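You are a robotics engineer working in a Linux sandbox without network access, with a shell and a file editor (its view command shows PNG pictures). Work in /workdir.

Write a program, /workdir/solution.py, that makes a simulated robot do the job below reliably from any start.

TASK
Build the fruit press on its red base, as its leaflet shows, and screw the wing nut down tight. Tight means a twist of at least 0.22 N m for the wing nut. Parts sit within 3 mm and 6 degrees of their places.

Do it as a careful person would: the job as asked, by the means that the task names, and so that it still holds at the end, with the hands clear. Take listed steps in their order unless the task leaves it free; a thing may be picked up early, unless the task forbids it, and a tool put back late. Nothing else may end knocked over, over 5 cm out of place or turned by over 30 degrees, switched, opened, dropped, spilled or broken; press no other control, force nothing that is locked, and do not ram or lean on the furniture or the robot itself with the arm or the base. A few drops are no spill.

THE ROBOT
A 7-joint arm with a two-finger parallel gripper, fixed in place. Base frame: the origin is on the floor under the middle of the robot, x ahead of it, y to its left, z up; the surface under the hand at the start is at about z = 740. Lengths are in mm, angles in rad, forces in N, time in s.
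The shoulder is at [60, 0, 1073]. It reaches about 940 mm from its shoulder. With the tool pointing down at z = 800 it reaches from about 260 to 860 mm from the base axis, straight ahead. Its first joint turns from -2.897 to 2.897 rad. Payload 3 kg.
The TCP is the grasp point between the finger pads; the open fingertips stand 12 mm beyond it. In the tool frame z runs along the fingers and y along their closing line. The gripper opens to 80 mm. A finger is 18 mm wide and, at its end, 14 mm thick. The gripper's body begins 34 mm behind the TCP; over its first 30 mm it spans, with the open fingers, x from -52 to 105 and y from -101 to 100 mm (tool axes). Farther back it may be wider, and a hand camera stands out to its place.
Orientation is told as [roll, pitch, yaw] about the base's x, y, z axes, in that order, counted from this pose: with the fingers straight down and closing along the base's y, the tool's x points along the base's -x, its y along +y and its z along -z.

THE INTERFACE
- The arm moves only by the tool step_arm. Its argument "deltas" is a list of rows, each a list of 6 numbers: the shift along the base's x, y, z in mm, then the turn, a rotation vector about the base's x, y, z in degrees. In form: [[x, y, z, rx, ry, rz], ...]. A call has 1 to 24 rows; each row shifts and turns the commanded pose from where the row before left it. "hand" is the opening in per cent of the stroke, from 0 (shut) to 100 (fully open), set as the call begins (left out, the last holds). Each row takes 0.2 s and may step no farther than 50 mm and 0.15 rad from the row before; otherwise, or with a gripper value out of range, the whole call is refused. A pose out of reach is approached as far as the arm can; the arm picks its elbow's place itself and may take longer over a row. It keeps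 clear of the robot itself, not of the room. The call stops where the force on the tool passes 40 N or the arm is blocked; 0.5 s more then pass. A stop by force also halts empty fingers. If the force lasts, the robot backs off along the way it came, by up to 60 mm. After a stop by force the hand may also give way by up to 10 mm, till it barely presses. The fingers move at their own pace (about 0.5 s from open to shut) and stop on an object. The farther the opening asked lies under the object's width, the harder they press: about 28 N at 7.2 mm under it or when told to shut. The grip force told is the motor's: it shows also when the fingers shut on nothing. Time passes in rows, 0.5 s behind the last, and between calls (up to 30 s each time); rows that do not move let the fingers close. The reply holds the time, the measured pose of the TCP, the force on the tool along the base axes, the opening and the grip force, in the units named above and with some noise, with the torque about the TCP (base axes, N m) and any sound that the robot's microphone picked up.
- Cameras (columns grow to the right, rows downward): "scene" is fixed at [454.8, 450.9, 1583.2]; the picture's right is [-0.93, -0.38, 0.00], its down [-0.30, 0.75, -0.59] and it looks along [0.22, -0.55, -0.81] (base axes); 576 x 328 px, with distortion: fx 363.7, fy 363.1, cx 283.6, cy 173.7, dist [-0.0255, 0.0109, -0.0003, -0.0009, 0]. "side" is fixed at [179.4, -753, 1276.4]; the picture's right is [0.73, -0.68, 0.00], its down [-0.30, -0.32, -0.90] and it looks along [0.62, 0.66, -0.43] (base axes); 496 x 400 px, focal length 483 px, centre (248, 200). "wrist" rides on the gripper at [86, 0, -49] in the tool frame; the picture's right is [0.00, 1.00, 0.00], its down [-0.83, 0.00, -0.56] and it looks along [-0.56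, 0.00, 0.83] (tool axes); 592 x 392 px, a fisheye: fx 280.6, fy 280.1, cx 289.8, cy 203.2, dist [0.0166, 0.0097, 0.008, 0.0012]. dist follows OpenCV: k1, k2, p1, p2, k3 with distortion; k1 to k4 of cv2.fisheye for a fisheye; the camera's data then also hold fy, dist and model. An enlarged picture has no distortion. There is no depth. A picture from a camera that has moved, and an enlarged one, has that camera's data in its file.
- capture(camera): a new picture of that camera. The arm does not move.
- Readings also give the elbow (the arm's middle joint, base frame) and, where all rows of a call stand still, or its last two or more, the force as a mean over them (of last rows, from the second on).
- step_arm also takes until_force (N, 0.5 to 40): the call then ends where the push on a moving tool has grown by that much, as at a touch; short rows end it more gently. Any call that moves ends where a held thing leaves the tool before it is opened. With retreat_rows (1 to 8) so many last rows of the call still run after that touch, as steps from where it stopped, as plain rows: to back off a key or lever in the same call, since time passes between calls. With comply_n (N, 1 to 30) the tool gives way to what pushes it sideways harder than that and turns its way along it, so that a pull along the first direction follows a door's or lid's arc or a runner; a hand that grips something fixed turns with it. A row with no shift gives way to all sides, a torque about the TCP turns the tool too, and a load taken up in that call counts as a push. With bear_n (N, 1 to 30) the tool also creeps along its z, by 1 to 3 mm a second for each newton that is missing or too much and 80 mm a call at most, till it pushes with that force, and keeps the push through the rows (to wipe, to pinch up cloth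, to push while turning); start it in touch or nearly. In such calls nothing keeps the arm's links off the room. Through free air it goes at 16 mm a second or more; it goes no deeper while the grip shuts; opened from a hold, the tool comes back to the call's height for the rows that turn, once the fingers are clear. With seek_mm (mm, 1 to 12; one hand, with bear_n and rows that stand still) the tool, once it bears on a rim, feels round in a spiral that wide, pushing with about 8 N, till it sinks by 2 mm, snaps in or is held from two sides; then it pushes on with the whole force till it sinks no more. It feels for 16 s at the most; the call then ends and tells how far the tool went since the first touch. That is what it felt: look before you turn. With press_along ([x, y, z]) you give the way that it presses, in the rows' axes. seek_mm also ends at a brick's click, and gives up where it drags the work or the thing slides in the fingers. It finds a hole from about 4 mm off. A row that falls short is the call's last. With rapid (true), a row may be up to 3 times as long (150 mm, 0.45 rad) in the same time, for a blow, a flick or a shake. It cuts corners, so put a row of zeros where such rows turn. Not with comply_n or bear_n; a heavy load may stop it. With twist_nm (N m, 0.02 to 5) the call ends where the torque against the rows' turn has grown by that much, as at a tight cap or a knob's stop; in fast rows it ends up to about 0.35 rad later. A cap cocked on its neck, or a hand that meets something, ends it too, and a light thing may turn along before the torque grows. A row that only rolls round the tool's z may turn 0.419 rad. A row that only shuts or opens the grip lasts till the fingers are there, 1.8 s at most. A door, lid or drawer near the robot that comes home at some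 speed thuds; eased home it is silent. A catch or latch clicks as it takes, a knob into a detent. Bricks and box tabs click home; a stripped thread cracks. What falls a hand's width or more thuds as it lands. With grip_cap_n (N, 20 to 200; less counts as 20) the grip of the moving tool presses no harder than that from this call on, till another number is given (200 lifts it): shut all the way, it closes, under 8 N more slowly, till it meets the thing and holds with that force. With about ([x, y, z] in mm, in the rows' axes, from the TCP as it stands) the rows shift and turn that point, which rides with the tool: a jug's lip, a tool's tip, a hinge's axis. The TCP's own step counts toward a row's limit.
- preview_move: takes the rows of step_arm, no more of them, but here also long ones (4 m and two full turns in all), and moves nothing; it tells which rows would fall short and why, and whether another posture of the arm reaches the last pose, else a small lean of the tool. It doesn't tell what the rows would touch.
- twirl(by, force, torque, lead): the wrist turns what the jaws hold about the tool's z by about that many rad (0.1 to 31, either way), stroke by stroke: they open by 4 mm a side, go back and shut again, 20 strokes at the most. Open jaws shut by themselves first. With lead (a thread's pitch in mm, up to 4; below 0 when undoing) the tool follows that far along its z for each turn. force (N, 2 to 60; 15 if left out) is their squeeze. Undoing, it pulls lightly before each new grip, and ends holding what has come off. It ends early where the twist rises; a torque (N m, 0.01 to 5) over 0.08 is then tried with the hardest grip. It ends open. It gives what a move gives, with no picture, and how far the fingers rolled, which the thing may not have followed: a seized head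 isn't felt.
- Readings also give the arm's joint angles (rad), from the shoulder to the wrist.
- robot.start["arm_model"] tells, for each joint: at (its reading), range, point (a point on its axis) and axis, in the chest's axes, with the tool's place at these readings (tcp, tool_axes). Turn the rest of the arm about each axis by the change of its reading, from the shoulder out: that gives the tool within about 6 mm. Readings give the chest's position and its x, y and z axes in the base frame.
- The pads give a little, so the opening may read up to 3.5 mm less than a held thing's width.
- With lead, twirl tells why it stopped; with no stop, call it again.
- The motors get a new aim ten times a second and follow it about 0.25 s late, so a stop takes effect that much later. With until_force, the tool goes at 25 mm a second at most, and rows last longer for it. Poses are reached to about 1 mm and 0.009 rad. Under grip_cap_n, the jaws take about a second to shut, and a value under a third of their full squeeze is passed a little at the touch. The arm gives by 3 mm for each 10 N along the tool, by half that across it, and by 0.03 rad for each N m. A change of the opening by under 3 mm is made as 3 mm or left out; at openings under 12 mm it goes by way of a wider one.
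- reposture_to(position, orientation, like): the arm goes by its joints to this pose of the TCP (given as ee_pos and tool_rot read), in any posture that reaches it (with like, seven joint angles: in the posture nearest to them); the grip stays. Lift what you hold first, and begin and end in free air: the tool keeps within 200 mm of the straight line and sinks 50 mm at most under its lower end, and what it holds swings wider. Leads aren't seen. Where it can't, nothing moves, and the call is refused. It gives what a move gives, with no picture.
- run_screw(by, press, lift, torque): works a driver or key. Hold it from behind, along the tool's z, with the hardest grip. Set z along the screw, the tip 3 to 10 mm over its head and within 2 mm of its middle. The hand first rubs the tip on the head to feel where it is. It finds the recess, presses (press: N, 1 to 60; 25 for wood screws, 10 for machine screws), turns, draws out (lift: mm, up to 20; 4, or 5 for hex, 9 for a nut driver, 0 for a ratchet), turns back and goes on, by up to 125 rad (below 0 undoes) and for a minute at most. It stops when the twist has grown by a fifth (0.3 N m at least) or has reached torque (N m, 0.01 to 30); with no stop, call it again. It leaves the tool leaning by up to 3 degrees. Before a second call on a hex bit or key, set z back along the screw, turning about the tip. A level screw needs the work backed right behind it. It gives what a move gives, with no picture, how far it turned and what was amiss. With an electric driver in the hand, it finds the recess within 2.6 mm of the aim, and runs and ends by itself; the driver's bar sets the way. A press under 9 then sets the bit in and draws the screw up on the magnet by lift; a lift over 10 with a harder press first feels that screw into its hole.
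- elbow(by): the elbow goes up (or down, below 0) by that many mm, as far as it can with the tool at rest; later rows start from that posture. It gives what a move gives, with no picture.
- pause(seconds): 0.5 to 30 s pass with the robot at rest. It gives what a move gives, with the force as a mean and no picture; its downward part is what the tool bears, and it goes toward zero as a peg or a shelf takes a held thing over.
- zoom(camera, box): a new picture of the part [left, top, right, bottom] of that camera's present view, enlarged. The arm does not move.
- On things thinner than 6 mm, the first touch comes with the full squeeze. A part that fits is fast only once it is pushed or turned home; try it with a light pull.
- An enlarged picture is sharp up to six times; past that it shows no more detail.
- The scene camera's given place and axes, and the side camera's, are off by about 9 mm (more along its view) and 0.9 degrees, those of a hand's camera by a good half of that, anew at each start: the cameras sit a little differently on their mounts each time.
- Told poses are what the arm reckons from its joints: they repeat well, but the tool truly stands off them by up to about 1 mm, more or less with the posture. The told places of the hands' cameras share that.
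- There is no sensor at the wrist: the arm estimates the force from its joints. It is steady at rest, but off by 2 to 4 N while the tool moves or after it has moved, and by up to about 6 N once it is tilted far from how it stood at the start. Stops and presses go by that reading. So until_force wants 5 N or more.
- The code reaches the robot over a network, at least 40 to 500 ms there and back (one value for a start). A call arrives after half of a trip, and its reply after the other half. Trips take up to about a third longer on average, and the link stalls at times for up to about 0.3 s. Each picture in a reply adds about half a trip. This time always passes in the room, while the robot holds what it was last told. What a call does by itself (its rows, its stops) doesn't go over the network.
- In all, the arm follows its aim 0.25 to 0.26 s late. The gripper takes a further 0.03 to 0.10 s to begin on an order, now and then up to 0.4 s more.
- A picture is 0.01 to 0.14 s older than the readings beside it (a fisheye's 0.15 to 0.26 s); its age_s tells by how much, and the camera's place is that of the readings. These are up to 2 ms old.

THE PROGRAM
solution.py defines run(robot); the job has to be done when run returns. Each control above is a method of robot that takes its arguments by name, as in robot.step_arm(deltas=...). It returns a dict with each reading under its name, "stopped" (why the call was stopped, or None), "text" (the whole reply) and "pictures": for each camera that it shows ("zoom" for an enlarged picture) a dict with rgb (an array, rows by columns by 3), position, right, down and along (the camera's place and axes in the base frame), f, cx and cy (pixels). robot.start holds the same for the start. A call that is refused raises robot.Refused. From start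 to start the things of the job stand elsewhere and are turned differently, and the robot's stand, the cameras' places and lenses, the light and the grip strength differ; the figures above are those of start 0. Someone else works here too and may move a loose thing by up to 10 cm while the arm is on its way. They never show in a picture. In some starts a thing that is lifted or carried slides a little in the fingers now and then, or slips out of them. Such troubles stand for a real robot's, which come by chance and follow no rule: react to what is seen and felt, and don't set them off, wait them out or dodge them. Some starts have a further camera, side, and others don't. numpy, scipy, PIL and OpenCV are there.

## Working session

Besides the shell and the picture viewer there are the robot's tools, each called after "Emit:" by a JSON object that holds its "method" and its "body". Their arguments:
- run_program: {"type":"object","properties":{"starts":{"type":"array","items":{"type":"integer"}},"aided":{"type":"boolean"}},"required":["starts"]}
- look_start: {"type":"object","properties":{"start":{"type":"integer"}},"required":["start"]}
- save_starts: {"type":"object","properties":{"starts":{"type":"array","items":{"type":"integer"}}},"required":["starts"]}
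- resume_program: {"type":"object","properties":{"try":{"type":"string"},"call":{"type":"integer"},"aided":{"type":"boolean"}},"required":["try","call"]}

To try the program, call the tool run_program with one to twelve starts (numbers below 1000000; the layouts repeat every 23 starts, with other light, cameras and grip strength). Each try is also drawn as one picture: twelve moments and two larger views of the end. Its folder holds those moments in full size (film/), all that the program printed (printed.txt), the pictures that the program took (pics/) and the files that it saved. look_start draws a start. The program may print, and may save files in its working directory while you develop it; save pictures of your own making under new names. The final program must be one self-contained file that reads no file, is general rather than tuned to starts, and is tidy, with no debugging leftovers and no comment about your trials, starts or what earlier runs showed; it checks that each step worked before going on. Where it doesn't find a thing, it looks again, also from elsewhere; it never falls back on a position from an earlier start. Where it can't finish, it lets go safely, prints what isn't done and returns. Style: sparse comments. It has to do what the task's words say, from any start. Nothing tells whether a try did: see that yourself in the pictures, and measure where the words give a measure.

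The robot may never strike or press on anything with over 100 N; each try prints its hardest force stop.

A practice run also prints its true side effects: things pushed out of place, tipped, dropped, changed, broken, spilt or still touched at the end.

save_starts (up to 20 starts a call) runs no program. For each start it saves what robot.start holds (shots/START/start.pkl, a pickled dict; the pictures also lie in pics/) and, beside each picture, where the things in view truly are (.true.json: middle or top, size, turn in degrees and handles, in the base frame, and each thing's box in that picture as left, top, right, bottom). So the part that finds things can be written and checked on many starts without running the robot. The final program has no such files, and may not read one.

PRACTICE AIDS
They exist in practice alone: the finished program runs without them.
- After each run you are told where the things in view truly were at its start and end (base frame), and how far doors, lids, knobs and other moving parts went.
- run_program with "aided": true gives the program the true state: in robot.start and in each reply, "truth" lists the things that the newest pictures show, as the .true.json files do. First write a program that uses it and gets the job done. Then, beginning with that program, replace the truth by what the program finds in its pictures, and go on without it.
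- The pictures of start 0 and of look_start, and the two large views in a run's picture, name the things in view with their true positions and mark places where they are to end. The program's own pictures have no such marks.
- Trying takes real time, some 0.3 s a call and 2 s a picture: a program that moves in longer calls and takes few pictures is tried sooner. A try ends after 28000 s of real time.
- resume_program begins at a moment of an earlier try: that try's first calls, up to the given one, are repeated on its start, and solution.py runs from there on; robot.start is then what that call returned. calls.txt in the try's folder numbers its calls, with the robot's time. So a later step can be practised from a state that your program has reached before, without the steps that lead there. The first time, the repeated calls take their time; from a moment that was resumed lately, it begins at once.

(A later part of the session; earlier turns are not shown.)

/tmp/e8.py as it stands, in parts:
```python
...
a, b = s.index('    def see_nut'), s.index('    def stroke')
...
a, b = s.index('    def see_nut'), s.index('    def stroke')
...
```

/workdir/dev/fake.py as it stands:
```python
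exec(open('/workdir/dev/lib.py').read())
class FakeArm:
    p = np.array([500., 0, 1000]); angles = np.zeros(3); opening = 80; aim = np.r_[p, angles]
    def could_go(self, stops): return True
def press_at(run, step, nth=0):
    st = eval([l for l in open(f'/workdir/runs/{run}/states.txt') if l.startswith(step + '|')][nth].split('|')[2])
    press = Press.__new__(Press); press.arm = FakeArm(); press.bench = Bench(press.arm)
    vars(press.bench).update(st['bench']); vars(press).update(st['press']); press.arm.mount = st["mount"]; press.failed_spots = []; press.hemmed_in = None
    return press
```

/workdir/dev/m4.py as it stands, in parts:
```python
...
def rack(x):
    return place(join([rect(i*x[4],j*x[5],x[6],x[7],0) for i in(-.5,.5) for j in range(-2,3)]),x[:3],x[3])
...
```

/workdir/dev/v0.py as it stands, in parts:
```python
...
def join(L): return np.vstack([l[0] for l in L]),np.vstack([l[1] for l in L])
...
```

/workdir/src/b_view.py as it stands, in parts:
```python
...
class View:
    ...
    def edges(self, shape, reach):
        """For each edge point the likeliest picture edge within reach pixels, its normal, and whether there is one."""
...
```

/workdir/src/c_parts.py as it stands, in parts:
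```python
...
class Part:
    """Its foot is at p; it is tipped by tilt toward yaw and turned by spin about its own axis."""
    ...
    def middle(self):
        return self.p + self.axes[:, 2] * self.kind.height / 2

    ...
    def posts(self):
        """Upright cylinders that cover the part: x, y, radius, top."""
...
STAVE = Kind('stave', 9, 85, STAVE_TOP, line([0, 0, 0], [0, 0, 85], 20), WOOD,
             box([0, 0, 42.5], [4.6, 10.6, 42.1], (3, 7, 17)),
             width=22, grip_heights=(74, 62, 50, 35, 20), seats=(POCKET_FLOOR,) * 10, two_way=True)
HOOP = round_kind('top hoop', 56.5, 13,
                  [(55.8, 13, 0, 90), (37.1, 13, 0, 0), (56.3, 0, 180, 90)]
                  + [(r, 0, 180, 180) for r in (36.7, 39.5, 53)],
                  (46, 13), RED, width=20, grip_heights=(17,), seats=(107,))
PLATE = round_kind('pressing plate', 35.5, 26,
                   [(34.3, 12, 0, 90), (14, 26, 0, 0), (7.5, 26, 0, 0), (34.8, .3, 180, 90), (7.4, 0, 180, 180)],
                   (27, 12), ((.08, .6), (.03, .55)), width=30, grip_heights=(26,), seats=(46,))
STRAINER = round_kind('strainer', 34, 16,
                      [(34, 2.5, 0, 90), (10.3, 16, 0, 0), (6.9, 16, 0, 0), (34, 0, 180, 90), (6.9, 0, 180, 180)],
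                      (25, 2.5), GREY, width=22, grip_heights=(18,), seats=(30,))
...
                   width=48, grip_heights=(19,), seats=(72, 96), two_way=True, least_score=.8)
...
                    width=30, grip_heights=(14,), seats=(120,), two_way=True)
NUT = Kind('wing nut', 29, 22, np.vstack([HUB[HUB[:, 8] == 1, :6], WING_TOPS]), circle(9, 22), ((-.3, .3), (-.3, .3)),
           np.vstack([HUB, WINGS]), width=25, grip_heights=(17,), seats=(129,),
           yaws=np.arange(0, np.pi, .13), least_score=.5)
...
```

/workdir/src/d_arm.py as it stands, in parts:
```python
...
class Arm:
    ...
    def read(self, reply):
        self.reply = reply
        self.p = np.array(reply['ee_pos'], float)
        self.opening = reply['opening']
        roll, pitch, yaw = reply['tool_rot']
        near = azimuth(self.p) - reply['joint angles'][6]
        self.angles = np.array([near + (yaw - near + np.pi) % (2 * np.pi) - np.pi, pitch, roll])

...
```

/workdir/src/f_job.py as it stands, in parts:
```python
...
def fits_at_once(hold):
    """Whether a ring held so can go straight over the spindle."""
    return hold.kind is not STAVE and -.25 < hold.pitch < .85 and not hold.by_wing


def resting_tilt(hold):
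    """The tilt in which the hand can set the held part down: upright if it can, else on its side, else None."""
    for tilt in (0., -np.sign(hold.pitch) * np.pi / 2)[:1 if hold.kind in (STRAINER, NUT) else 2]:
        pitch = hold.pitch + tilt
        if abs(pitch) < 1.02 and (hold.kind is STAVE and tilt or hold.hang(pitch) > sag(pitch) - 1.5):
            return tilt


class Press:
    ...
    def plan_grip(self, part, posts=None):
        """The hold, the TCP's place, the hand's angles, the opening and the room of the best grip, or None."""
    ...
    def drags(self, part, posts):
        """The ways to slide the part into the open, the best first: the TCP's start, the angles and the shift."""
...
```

```bash
cd /workdir; cat > dev/t_poses.py <<'EOF'
exec(open('/workdir/dev/fake.py').read())
def dbg(*a): pass
def resting(kind, xy, yaw, tilt, spin, table):
    part = Part(kind, np.zeros(3), yaw, 1., tilt, spin)
    part.p = np.r_[np.array(xy) - part.middle[:2], table - part.edges[:, 2].min()]
    return part
POSES = [(NUT, np.pi, 0), (NUT, np.pi, 1.), (NUT, np.pi / 2, 1.57), (NUT, np.pi / 2, 1.42), (NUT, np.pi / 2, 1.27), (NUT, np.pi / 2, -1.27), (STRAINER, np.pi, 0), (PLATE, np.pi, 0), (PLATE, np.pi / 2, 0),
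         (BLOCK, np.pi / 2, 0), (COLLAR, np.pi / 2, 0), (HOOP, np.pi, 0), (HOOP, np.pi / 2, 0), (STAVE, np.pi / 2, 0), (STAVE, np.pi / 2, np.pi / 2)]
if __name__ == '__main__':
  for kind, tilt, spin in POSES:
    if len(sys.argv) > 1 and kind.name not in sys.argv[1:]: continue
    out = []
    for xy, yaw in product([(441, 53), (560, -350), (720, 150)], (0, 1.6, 3.1, 4.7)):
        press = press_at('046_start47', 'wing nut', 2); b = press.bench; b.loose = []; b.leeway = 0; b.rack.p = b.rack.p + [0, 900, 0]
        part = resting(kind, xy, yaw, tilt, spin, b.table); b.loose = [part]
        g = press.plan_grip(part)
        if not g: out.append('drag' if next(press.drags(part, b.posts(skip=[part])), None) else '----')
        else: out.append('%.1f%s' % (g[0].pitch, '!' if fits_at_once(g[0]) else '/%.1f' % resting_tilt(g[0])))
    print(kind.name, round(tilt, 2), round(spin, 2), ' '.join(out), flush=True)
EOF
time python3 dev/t_poses.py; grep -v preview runs/046_start62/log.txt | grep -A40 "MISSED pressing plate" | grep -v "examined\|unwind\|reposture" | head -40 | cut -c1-170
```

```text
wing nut 3.14 0 ---- ---- ---- ---- ---- ---- ---- ---- drag drag drag drag
wing nut 3.14 1.0 ---- ---- ---- ---- ---- ---- ---- ---- drag drag drag drag
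wing nut 1.57 1.57 ---- ---- ---- ---- ---- ---- ---- ---- drag drag drag drag
wing nut 1.57 1.42 ---- ---- ---- ---- ---- ---- ---- ---- drag drag drag drag
wing nut 1.57 1.27 ---- ---- ---- ---- ---- ---- ---- ---- drag drag drag drag
wing nut 1.57 -1.27 ---- ---- ---- ---- ---- ---- ---- ---- drag drag drag drag
strainer 3.14 0 ---- ---- ---- ---- ---- ---- ---- ---- drag drag drag drag
pressing plate 3.14 0 -2.2/1.6 -2.2/1.6 -2.2/1.6 -2.2/1.6 -2.2/1.6 -2.2/1.6 -2.2/1.6 -2.2/1.6 -2.2/1.6 -2.2/1.6 -2.2/1.6 -2.2/1.6
pressing plate 1.57 0 1.0/0.0 1.0/0.0 1.6/-1.6 1.0/0.0 -1.6/1.6 1.6/-1.6 1.6/-1.6 1.0/0.0 -1.6/1.6 -2.0/1.6 1.6/-1.6 -2.0/1.6
pressing block 1.57 0 -1.6/1.6 -1.6/1.6 -1.6/1.6 -1.6/1.6 -1.6/1.6 1.6/-1.6 1.6/-1.6 -1.6/1.6 1.6/-1.6 drag 1.6/-1.6 drag
thrust collar 1.57 0 -1.6/1.6 -1.6/1.6 -1.6/1.6 -1.6/1.6 -1.6/1.6 1.6/-1.6 1.6/-1.6 -1.6/1.6 1.6/-1.6 drag 1.6/-1.6 drag
top hoop 3.14 0 -2.3/1.6 -2.3/1.6 -2.3/1.6 -2.3/1.6 -2.3/1.6 -2.3/1.6 -2.3/1.6 -2.3/1.6 -2.3/1.6 -2.3/1.6 -2.3/1.6 -2.3/1.6
top hoop 1.57 0 -0.5/0.0 -0.5/0.0 1.6/-1.6 -0.5/0.0 -1.6/1.6 1.6/-1.6 1.6/-1.6 -0.5/0.0 -1.6/1.6 -0.5/0.0 1.6/-1.6 -0.5/0.0
stave 1.57 0 -1.0/0.0 -1.0/0.0 -1.0/0.0 -1.0/0.0 -1.0/0.0 -1.0/0.0 -1.0/0.0 -1.0/0.0 1.6/-1.6 drag 1.6/-1.6 drag
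stave 1.57 1.57 -1.0/0.0 -1.0/0.0 -1.0/0.0 -1.0/0.0 -1.0/0.0 -1.0/0.0 -1.0/0.0 -1.0/0.0 1.6/-1.6 drag 1.6/-1.6 drag
[55 506] MISSED pressing plate it slipped out of the fingers
[56 520] seat pressing plate 0.31
[57 524] seat pressing plate 0.31
[58 530] seat pressing plate 0.3
[154 1269] found pressing plate [571.45 -19.45 765.49] 0.12438207530814811 3.111515669780836 -0.5706336368504408 0.6397393287383363
[154 1269] grip pressing plate 44.0 [ 0.   -0.    2.18] -2.17 [571.55 -19.06 767.67] [-0.4   0.95  0.  ] 80 14.22
[155 1288] last look pressing plate [0.28 0.72] 0.73 0.79 0.0
[155 1288] MISSED pressing plate it slipped out of the fingers
[235 1892] found pressing plate [570.19 -22.53 764.86] -1.245593836993969 3.1061723425661487 0.5601425106602529 0.6460142669316865
[235 1892] grip pressing plate 43.8 [-0.   -0.    2.13] -2.16 [570.16 -22.46 766.99] [-1.25  0.95  0.  ] 80 20.0
[236 1912] last look pressing plate [ 0.46 -0.47] 0.76 0.67 0.0
[236 1912] set down [519.31 -69.8  773.97] [-1.72 -0.59  0.  ] 1.5707963267948966
[237 1932] held pressing plate [ 0.29  0.   -0.27] 1.6 deg 0.81
[237 1932] down at -0.26128259997881287 [519.15 -71.07 774.33]
[237 1932] grip pressing plate 17.0 [  0.   -0.  -28.2] 0.97 [514.92 -98.95 774.33] [ 1.42 -0.6   0.  ] 46 20.0
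[238 1959] last look pressing plate [-0.01  1.66] 0.76 0.66 0.0
[238 1959] set down [ 494.29 -109.79  767.1 ] [-0.25  0.97  0.  ] 0.0
[239 1981] held pressing plate [ 0.07  0.   -1.96] -1.0 deg 0.92
[239 1981] down at 1.7367376979722167 [ 494.61 -109.33  739.59]
[239 1981] grip pressing plate 0.0 [  0.   0. -26.] 0.0 [ 494.61 -109.33  765.59] [-0.21  0.    0.  ] 46 20.0
[240 1994] last look pressing plate [0.41 0.01] 0.79 0.83 0.0
[241 2008] held pressing plate [-0.19  0.    0.32] 0.4 deg 0.89
[241 2008] release [609.7 150.6 867.8] 59.3 of 58.3
[242 2023] seat pressing plate 0.62
[242 2023] grip top hoop 0.0 [ -0.   46.5 -17. ] 0.0 [512.66 323.45 756.59] [0.75 0.   0.  ] 36 20.0
[243 2030] last look top hoop [-0.06 -0.01] 0.81 0.72 0.0
[244 2044] held top hoop [-0.28  0.    0.11] 0.5 deg 0.84
[244 2044] release [622.2 104.9 869.3] 1.8 of 1.3
[245 2057] seat top hoop 0.95
real	0m44.821s
user	0m44.763s
sys	0m0.204s
```

```bash
cd /workdir && ls && wc -l src/* && cat src/a_head* src/c_parts*
```

```text
build.py
dev
mont.py
pics
runs
shots
solution.py
src
src_v1
src_v2a
src_v3
src_v4
start0
   71 src/a_head.py
  208 src/b_view.py
  324 src/c_parts.py
  168 src/d_arm.py
  345 src/e_bench.py
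  601 src/f_job.py
   38 src/z_dbg.py
 1755 total
"""Builds the fruit press on its base and screws the wing nut down tight.

Things are found by fitting their edges to enlarged pictures of the wrist camera.
Lengths are in mm; the hand's orientation is (yaw, pitch, roll) with the yaw unwrapped.
"""
from collections import Counter
from dataclasses import dataclass, replace
from functools import cached_property
from itertools import islice, permutations, product

import cv2
import numpy as np
from scipy.optimize import least_squares
from scipy.spatial.transform import Rotation

UP = np.array([0., 0., 1.])
SHOULDER = np.array([60., 0., 1073.])
CAMERA_AT = np.array([86., 0., -49.])
CAMERA_AXES = np.array([[0, 1, 0], [-.8267, 0, -.5626], [-.5626, 0, .8267]]).T
YAW_RANGE = (-2.05, 3.55)
SIGHT = .39
CLEAR = 190.


class GiveUp(Exception):
    """The job can't be finished."""


class Missed(Exception):
    """A step failed and may be tried again."""


def turn(yaw, pitch=0., roll=0.):
    return Rotation.from_euler('xyz', [roll, pitch, yaw]).as_matrix()


def tool_axes(angles):
    return turn(*angles) * [-1, 1, -1]


def heading(angle):
    return np.array([np.cos(angle), np.sin(angle), 0.])


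def azimuth(p):
    return np.arctan2(p[1] - SHOULDER[1], p[0] - SHOULDER[0])


def apart(a, b):
    return np.hypot(a[0] - b[0], a[1] - b[1])


def level(p, z):
    return np.array([p[0], p[1], z])


def wrapped(angle, period):
    return (angle + period / 2) % period - period / 2


def slab(xs, ys, zs, spacing=6.):
    steps = [np.linspace(a, b, int(np.ceil(abs(b - a) / spacing)) + 1) for a, b in (xs, ys, zs)]
    return np.array(list(product(*steps)))


def yaws_like(yaw, period, p):
    """The yaws, a whole number of periods from this one, that the wrist can take at p."""
    low, high = azimuth(p) + np.array(YAW_RANGE)
    return np.arange(low + (yaw - low) % period, high, period)


# ---------------------------------------------------------------- the parts
# Heights count from a part's foot; seats, the spindle's tip and the pockets' rim from the table.

@dataclass(eq=False)
class Kind:
    """shape is what shows from above when it stands; face, the points whose colour must lie within tints."""
    name: str
    radius: float
    height: float
    shape: np.ndarray
    face: np.ndarray
    tints: tuple
    edges: np.ndarray = None
    width: float = 0.
    grip_heights: tuple = ()
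    seats: tuple = ()
    two_way: bool = False
    yaws: tuple = (0.,)
    least_score: float = .65

    def spot(self, view, centre, half, count=6):
        """The parts of this kind that the view shows standing round centre."""
        parts = []
        for score, p, yaw in view.search(self.shape, centre, half, self.yaws, count):
            if score > self.least_score and self.coloured([view], p[None], turn(yaw)[None])[0]:
                x, _ = fit([view], lambda x, _: placed(self.shape, level(x, p[2]), turn(x[2])),
                           [p[0], p[1], yaw], [2, 2, .1], (2, 1, 1))
                parts.append(Part(self, level(x, p[2]), x[2], score))
        return parts

    def feet(self, middles, axes):
        return middles - axes[..., 2] * self.height / 2

    def scores(self, views, middles, axes, every=2):
        def score(middles, axes):
            edges = placed(self.edges[::every], self.feet(middles, axes), axes)
            return np.mean([view.agreement(facing(edges, view.eye)) for view in views], 0)
        return in_batches(score, middles, axes)

    def anchors(self, length):
        """The places and tangents on the part where a straight piece of edge of that length may lie."""
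        if self is STAVE:
            return [(np.array([4.6, 10.6, z]), UP) for z in (1 + length / 2, 84 - length / 2) if 22 < length < 95]
        rims = HUB[:14:2] if self is NUT else self.edges[self.edges[:, 1] == 0]
        return [(edge[:3], edge[3:6]) for edge in rims if np.hypot(*edge[:2]) > max(10, length / 1.1)]

    def coloured(self, views, feet, axes):
        """Which of these poses show the part's colour in half of the views."""
        def share(feet, axes):
            (low, high), face = np.transpose(self.tints), placed(self.face[:, :3], feet, axes)
            tints = np.array([view.colours(face) for view in views])
            return ((low < tints) & (tints < high)).all(-1).mean(0)
        return in_batches(share, feet, axes) >= .5

    def possible(self, views, feet, axes, posts):
        """Which of these poses have the part's colour and don't run into the posts."""
        def inside(feet, axes):
            beside, above = gaps(placed(self.face[2::4, :3], feet, axes), posts)
            return ((beside < -1) & (above < 1.5)).any(-1).mean(-1)
        return (in_batches(inside, feet, axes) < .35) & self.coloured(views, feet, axes)

    def find(self, views, low, high, posts):
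        """The likeliest parts of this kind, in any pose, between two corners of space and outside the posts."""
        spins = Rotation.from_rotvec(np.outer(np.arange(0, 2 * np.pi, .18), [1, 0, 0])).as_matrix()
        middles, axes = [np.zeros((0, 3))], [np.zeros((0, 3, 3))]
        for place, along, length in ridges(views, low, high):
            for (anchor, tangent), sense in product(self.anchors(length), (1, -1)):
                axes.append(frame(along * sense) @ spins @ frame(tangent).T)
                middles.append(place + axes[-1] @ (UP * self.height / 2 - anchor))
        middles, axes = np.vstack(middles), np.vstack(axes)
        scores = self.scores(views, middles, axes) - (middles[:, 2] < low[2] + 3)
        best = np.argsort(-scores)[:8000]
        best = best[self.possible(views, self.feet(middles[best], axes[best]), axes[best], posts)]
        best = best[places_in_crowd(middles[best]) < 15][:300]
        middles, axes, scores = middles[best], axes[best], scores[best]
        noise = np.random.default_rng(0)
        for step in np.geomspace(1, .25, 70 if len(best) else 0):
            moved = middles + noise.normal(0, step, middles.shape)
            turned = Rotation.from_rotvec(noise.normal(0, step / 17, middles.shape)).as_matrix() @ axes
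            new = self.scores(views, moved, turned)
            better = new > scores
            middles[better], axes[better], scores[better] = moved[better], turned[better], new[better]
        parts = []
        for i in np.argsort(-scores):
            if len(parts) < 30 and all(np.linalg.norm(middles[i] - part.middle) > 4 for part in parts):
                parts.append(posed(self, middles[i], axes[i], scores[i]))
        return parts


@dataclass(eq=False)
class Part:
    """Its foot is at p; it is tipped by tilt toward yaw and turned by spin about its own axis."""
    kind: Kind
    p: np.ndarray
    yaw: float = 0.
    score: float = 0.
    tilt: float = 0.
    spin: float = 0.

    @property
    def axes(self):
        return turn(self.yaw, self.tilt) @ turn(self.spin)

    @property
    def middle(self):
        return self.p + self.axes[:, 2] * self.kind.height / 2

    @property
    def edges(self):
        return placed(self.kind.edges, self.p, self.axes)

    def flipped(self):
        return replace(self, p=2 * self.middle - self.p, yaw=self.yaw + np.pi, tilt=np.pi - self.tilt, spin=-self.spin)

    def met_from(self, yaw, height):
        """The pose that pads at that yaw give it as they shut at that height, and how far they right it."""
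        ahead, left, up = self.axes[:, 2] @ turn(yaw)
        tilt = np.arctan2(ahead, up)
        own = turn(yaw, tilt).T @ self.axes
        foot = self.p + (self.axes[:, 2] - turn(yaw, tilt)[:, 2]) * min(height, self.kind.height)
        return Part(self.kind, foot, yaw, self.score, tilt, wrapped(np.arctan2(own[1, 0], own[0, 0]), np.pi)), abs(left)

    def agreement(self, views):
        return self.kind.scores(views, self.middle[None], self.axes[None], 1)[0]

    def shift_in(self, view, posts):
        """How far the view shows the part from its place, or None if it isn't there; zero if the posts hide it."""
        shape, steps = facing(self.edges, view.eye), slab((-5, 5), (-5, 5), (0, 0), .4)
        shape = shape[shape[:, 3:].any(1)]
        hidden = screened(shape[:, :3], view.eye, posts)
        if hidden.mean() > .7:
            return np.zeros(3)
        shape = shape[~hidden]
        scores = view.agreement(placed(shape, steps))
        x, _ = fit([view], lambda x, _: placed(shape, level(x, 0)), steps[scores.argmax(), :2], [2, 2], (1, .7, .7))
        dbg('last look', self.kind.name, x, round(scores.max(), 2), round(_, 2), round(hidden.mean(), 2))  #dbg
        if scores.max() > .35:
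            return level(x, 0) * (not self.tilt)

    def refined(self, views):
        """The pose that fits the views best; its score grows with the edges that they bear out."""
        kind, start = self.kind, self.axes

        def pose(x):
            axes = Rotation.from_rotvec(x[3:]).as_matrix() @ start
            return kind.feet(x[:3], axes), axes

        x, share = fit(views, lambda x, view: facing(placed(kind.edges, *pose(x)), view.eye),
                       np.r_[self.middle, 0, 0, 0], [3, 3, 3, .1, .1, .1], (2, 1.5, 1))
        part = posed(kind, x[:3], pose(x)[1])
        shown = np.mean([view.visible(facing(part.edges, view.eye)).mean() for view in views])
        part.score = (part.agreement(views) + share) / 2 * (shown / .7) ** .2
        return part

    def posts(self):
        """Upright cylinders that cover the part: x, y, radius, top."""
        kind = self.kind
        if self.tilt:
            return ([(x, y, 2 if kind is STAVE else 5, z + .5) for x, y, z in self.edges[:, :3]]
                    + [(x, y, 5, z + 4) for x, y, z in placed(kind.face[1:-1, :3], self.p, self.axes) if kind is STAVE])
        if kind is STAVE:
            spots = [(0, y, 5) for y in (-6, 0, 6)]
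        elif kind is NUT:
            spots = [(0, 0, 12.5)] + [(x, 0, 5) for x in (-24, -16, 16, 24)]
        elif kind is HOOP:
            spots = [(*point[:2], 10) for point in circle(46.5, 0, 30)]
        elif kind is RACK:
            spots = [(*place[:2], 23) for place in RACK_PLACES]
            spots += [(*point[:2], 7) for point in oblong(39, 88, 0, (8, 19))]
            spots += [(x, y, 7) for x, y in product((-40, 40), (-89, 89))]
        else:
            spots = [(0, 0, kind.radius)]
        return [(*(self.p + turn(self.yaw) @ [x, y, 0])[:2], radius, self.p[2] + kind.height) for x, y, radius in spots]


def gaps(points, posts):
    """How far each point lies beside and above each post."""
    x, y, radius, top = posts.T
    return np.hypot(points[..., :1] - x, points[..., 1:2] - y) - radius, points[..., 2:] - top


def screened(points, eye, posts):
    """Which points the posts hide from eye."""
    sights = points + (eye - points) * np.linspace(.04, .8, 20)[:, None, None]
    return (np.maximum(*gaps(sights, posts)) < 0).any((0, 2))


def places_in_crowd(points):
    """For each point, how many before it lie in the same 15 mm cell."""
    cells = points // 15 @ [1, 1e3, 1e6]
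    return np.array([np.sum(cells[:i] == cell) for i, cell in enumerate(cells)])


def frame(along):
    across = np.cross(along, [.123, .456, .881])
    across /= np.linalg.norm(across)
    return np.array([along, across, np.cross(along, across)]).T


def posed(kind, middle, axes, score=0.):
    if kind.two_way and axes[2, 2] < 0:
        axes = axes * [1, -1, -1]
    yaw, tilt = np.arctan2(axes[1, 2], axes[0, 2]), np.arccos(np.clip(axes[2, 2], -1, 1))
    own = turn(yaw, tilt).T @ axes
    return Part(kind, kind.feet(middle, axes), yaw, score, tilt, np.arctan2(own[1, 0], own[0, 0]))


def chamfered(radius, bore, height, c):
    upper = [(radius - c, height, 0, 0), (radius, height - c, 45, 90),
             (bore + c, height, 0, 0), (bore, height - c, -45, -45)]
    return upper + [(r, height - z, 180 - a, 180 - b) for r, z, a, b in upper]


def round_kind(name, radius, height, corners, face, tints, **more):
    edges = lathe(*corners)
    return Kind(name, radius, height, edges[edges[:, 8] == 1, :6], circle(*face), tints, edges, **more)


RED, GREY, WOOD = ((.35, 4), (-.3, .8)), ((-.15, .12), (-.2, .15)), ((0, .6), (.1, 1.6))
TIP, RIM, POCKET_RADIUS, POCKET_STEP = 162., 44.2, 46., np.pi / 5
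RACK_FLOOR, POCKET_FLOOR, HOOP_WALL = 5.7, 29.5, 46.5
RACK_PLACES = [np.array([x, y, RACK_FLOOR]) for x in (-23, 23) for y in range(-76, 77, 38)]
POCKETS = np.vstack([placed(oblong(6.6, 12.6, RIM, (2, 4)), POCKET_RADIUS * heading(a), turn(a))
                     for a in np.arange(10) * POCKET_STEP])
SPOUT = np.vstack([line([-77, 12 * s, 40], [-100, 7.5 * s, 40], 8) for s in (-1, 1)])
BASE_POSTS = (0, 0, 77, RIM), (-82, 0, 12, 40), (-93, 0, 9, 40), (0, 80, 13, 12), (0, -80, 13, 12), (0, 0, 5.5, TIP)
WING_TOPS = np.vstack([line([13 * s, y, 21], [28 * s, y, 21], 5) for s, y in product((-1, 1), (-3.7, 3.7))]
                      + [line([28 * s, -4, 21], [28 * s, 4, 21], 2) for s in (-1, 1)])
WINGS = np.array([edge for s in (-1, 1) for edge in box([20.1 * s, 0, 15.3], [8.1, 4.35, 5.6], (5, 2, 3))
                  if abs(edge[0]) > 13])
HUB = lathe((11.6, 22, 0, 90), (6.7, 22, 0, 0), (11.8, .3, 180, 90))
STAVE_TOP = np.vstack([oblong(4, 10, 85, (2, 7))] + [line([-4, y, 50], [-4, y, 84], 8) for y in (-11, 11)])
STAVE_FRONT = np.vstack([line([-4, y, 0], [-4, y, 70], 14) for y in (-11, 11)]
                        + [line([x, -9, z], [x, 9, z], n)
                           for x, z, n in ((-5, 1, 14), (-5, 84, 5), (-4, 85, 8), (4, 85, 12))])

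BASE = Kind('red base', 77, 45, np.vstack([POCKETS, circle(57, RIM), circle(36.9, RIM), circle(76, 40)]),
            circle(55, RIM), RED, yaws=np.arange(0, POCKET_STEP, .07), least_score=.55)
RACK = Kind('rack', 100, 20, np.vstack([placed(oblong(5, 10.5, 85, (1, 3)), p) for p in RACK_PLACES]
                                       + [oblong(46, 95, 20, (14, 20))]), oblong(40, 85, 20), WOOD,
            yaws=np.arange(0, np.pi, .05), least_score=.4)
STAVE = Kind('stave', 9, 85, STAVE_TOP, line([0, 0, 0], [0, 0, 85], 20), WOOD,
             box([0, 0, 42.5], [4.6, 10.6, 42.1], (3, 7, 17)),
             width=22, grip_heights=(74, 62, 50, 35, 20), seats=(POCKET_FLOOR,) * 10, two_way=True)
HOOP = round_kind('top hoop', 56.5, 13,
                  [(55.8, 13, 0, 90), (37.1, 13, 0, 0), (56.3, 0, 180, 90)]
                  + [(r, 0, 180, 180) for r in (36.7, 39.5, 53)],
                  (46, 13), RED, width=20, grip_heights=(17,), seats=(107,))
PLATE = round_kind('pressing plate', 35.5, 26,
                   [(34.3, 12, 0, 90), (14, 26, 0, 0), (7.5, 26, 0, 0), (34.8, .3, 180, 90), (7.4, 0, 180, 180)],
                   (27, 12), ((.08, .6), (.03, .55)), width=30, grip_heights=(26,), seats=(46,))
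STRAINER = round_kind('strainer', 34, 16,
                      [(34, 2.5, 0, 90), (10.3, 16, 0, 0), (6.9, 16, 0, 0), (34, 0, 180, 90), (6.9, 0, 180, 180)],
                      (25, 2.5), GREY, width=22, grip_heights=(18,), seats=(30,))
BLOCK = round_kind('pressing block', 24, 24, chamfered(24, 7, 24, 1.5), (16, 24), ((-.05, .35), (-.03, .65)),
                   width=48, grip_heights=(19,), seats=(72, 96), two_way=True, least_score=.8)
COLLAR = round_kind('thrust collar', 15, 9, chamfered(15, 6.75, 9, .8), (11, 9), ((-.1, .5), (.45, 4)),
                    width=30, grip_heights=(14,), seats=(120,), two_way=True)
NUT = Kind('wing nut', 29, 22, np.vstack([HUB[HUB[:, 8] == 1, :6], WING_TOPS]), circle(9, 22), ((-.3, .3), (-.3, .3)),
           np.vstack([HUB, WINGS]), width=25, grip_heights=(17,), seats=(129,),
           yaws=np.arange(0, np.pi, .13), least_score=.5)
RINGS = HOOP, PLATE, STRAINER, BLOCK, COLLAR, NUT
ORDER = [STRAINER] + [STAVE] * 10 + [PLATE, HOOP, BLOCK, BLOCK, COLLAR, NUT]


@dataclass
class Hold:
    """A part in the hand: upright at this pitch, its foot then at offset (ahead, left, up) from the TCP."""
    kind: Kind
    offset: np.ndarray
    pitch: float
    spin: float = 0.

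    @property
    def by_wing(self):
        return self.kind is NUT and abs(self.offset[0]) > 15

    @property
    def width(self):
        if self.by_wing:
            return 8.7
        if self.kind is STAVE:
            return 22 * abs(np.cos(self.spin)) + 10 * abs(np.sin(self.spin))
        if self.kind is NUT and abs(self.spin) > 1:
            return 56.5
        return 71 if self.kind is PLATE and abs(self.pitch) > 1.8 else self.kind.width

    def tcp(self, foot, yaw, tilt=0.):
        return foot - turn(yaw, tilt) @ self.offset

    def part(self, tcp, angles):
        tilt = angles[1] - self.pitch
        return Part(self.kind, tcp + turn(angles[0], tilt) @ self.offset, angles[0], 0., tilt, self.spin)

    def hang(self, pitch):
        """How far the part hangs under the TCP."""
        return -self.part(np.zeros(3), (0, pitch)).edges[:, 2].min()

    def measured(self, view):
        """The hold as the view shows it after any slide or swing in the pads, and the share of edges that agree."""
        kind, hand, start = self.kind, view.tool * [-1, 1, -1], np.r_[self.offset, self.pitch, 0]
        plain = STAVE_FRONT if kind is STAVE else kind.shape
        usual = -.35 < self.pitch < 1.2 and not (kind is STAVE and self.spin)

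        def model(x, _):
            axes = hand @ turn(0, -x[3], x[4])
            pose = view.tcp + axes @ x[:3], axes @ turn(self.spin)
            return placed(plain, *pose) if usual else facing(placed(kind.edges, *pose), view.eye)

        def odds(x):
            return -np.sum(np.log1p(((x - start) / [1.5, 9, 5, .1, 9]) ** 2), -1) / 40

        slides = np.array(list(product(np.arange(-4, 4.1), (-.7, 0, .7), np.arange(-18, 2.5, .6))))
        guesses = []
        for swing in np.arange(-.4, .4, .7 / max(kind.height, kind.radius)):
            swung = start + [0, 0, 0, swing, 0]
            xs = swung + slides @ np.eye(3, 5)
            scores = view.agreement(placed(model(swung, view), slides @ (hand @ turn(0, -swung[3])).T)) + odds(xs)
            guesses.append((scores.max(), xs[scores.argmax()]))
        guesses = [start] + [x for _, x in sorted(guesses, key=lambda guess: -guess[0])[:3]]
        x, share = max((fit([view], model, x, [1, .5, 1.5, .03, .015], (1.2, .8, .8)) for x in guesses),
                       key=lambda result: result[1] + odds(result[0]))
        left = x[1] - x[2] * x[4] if kind is STAVE else self.offset[1]
        return Hold(kind, np.array([x[0], left, x[2]]), x[3], self.spin), share
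```

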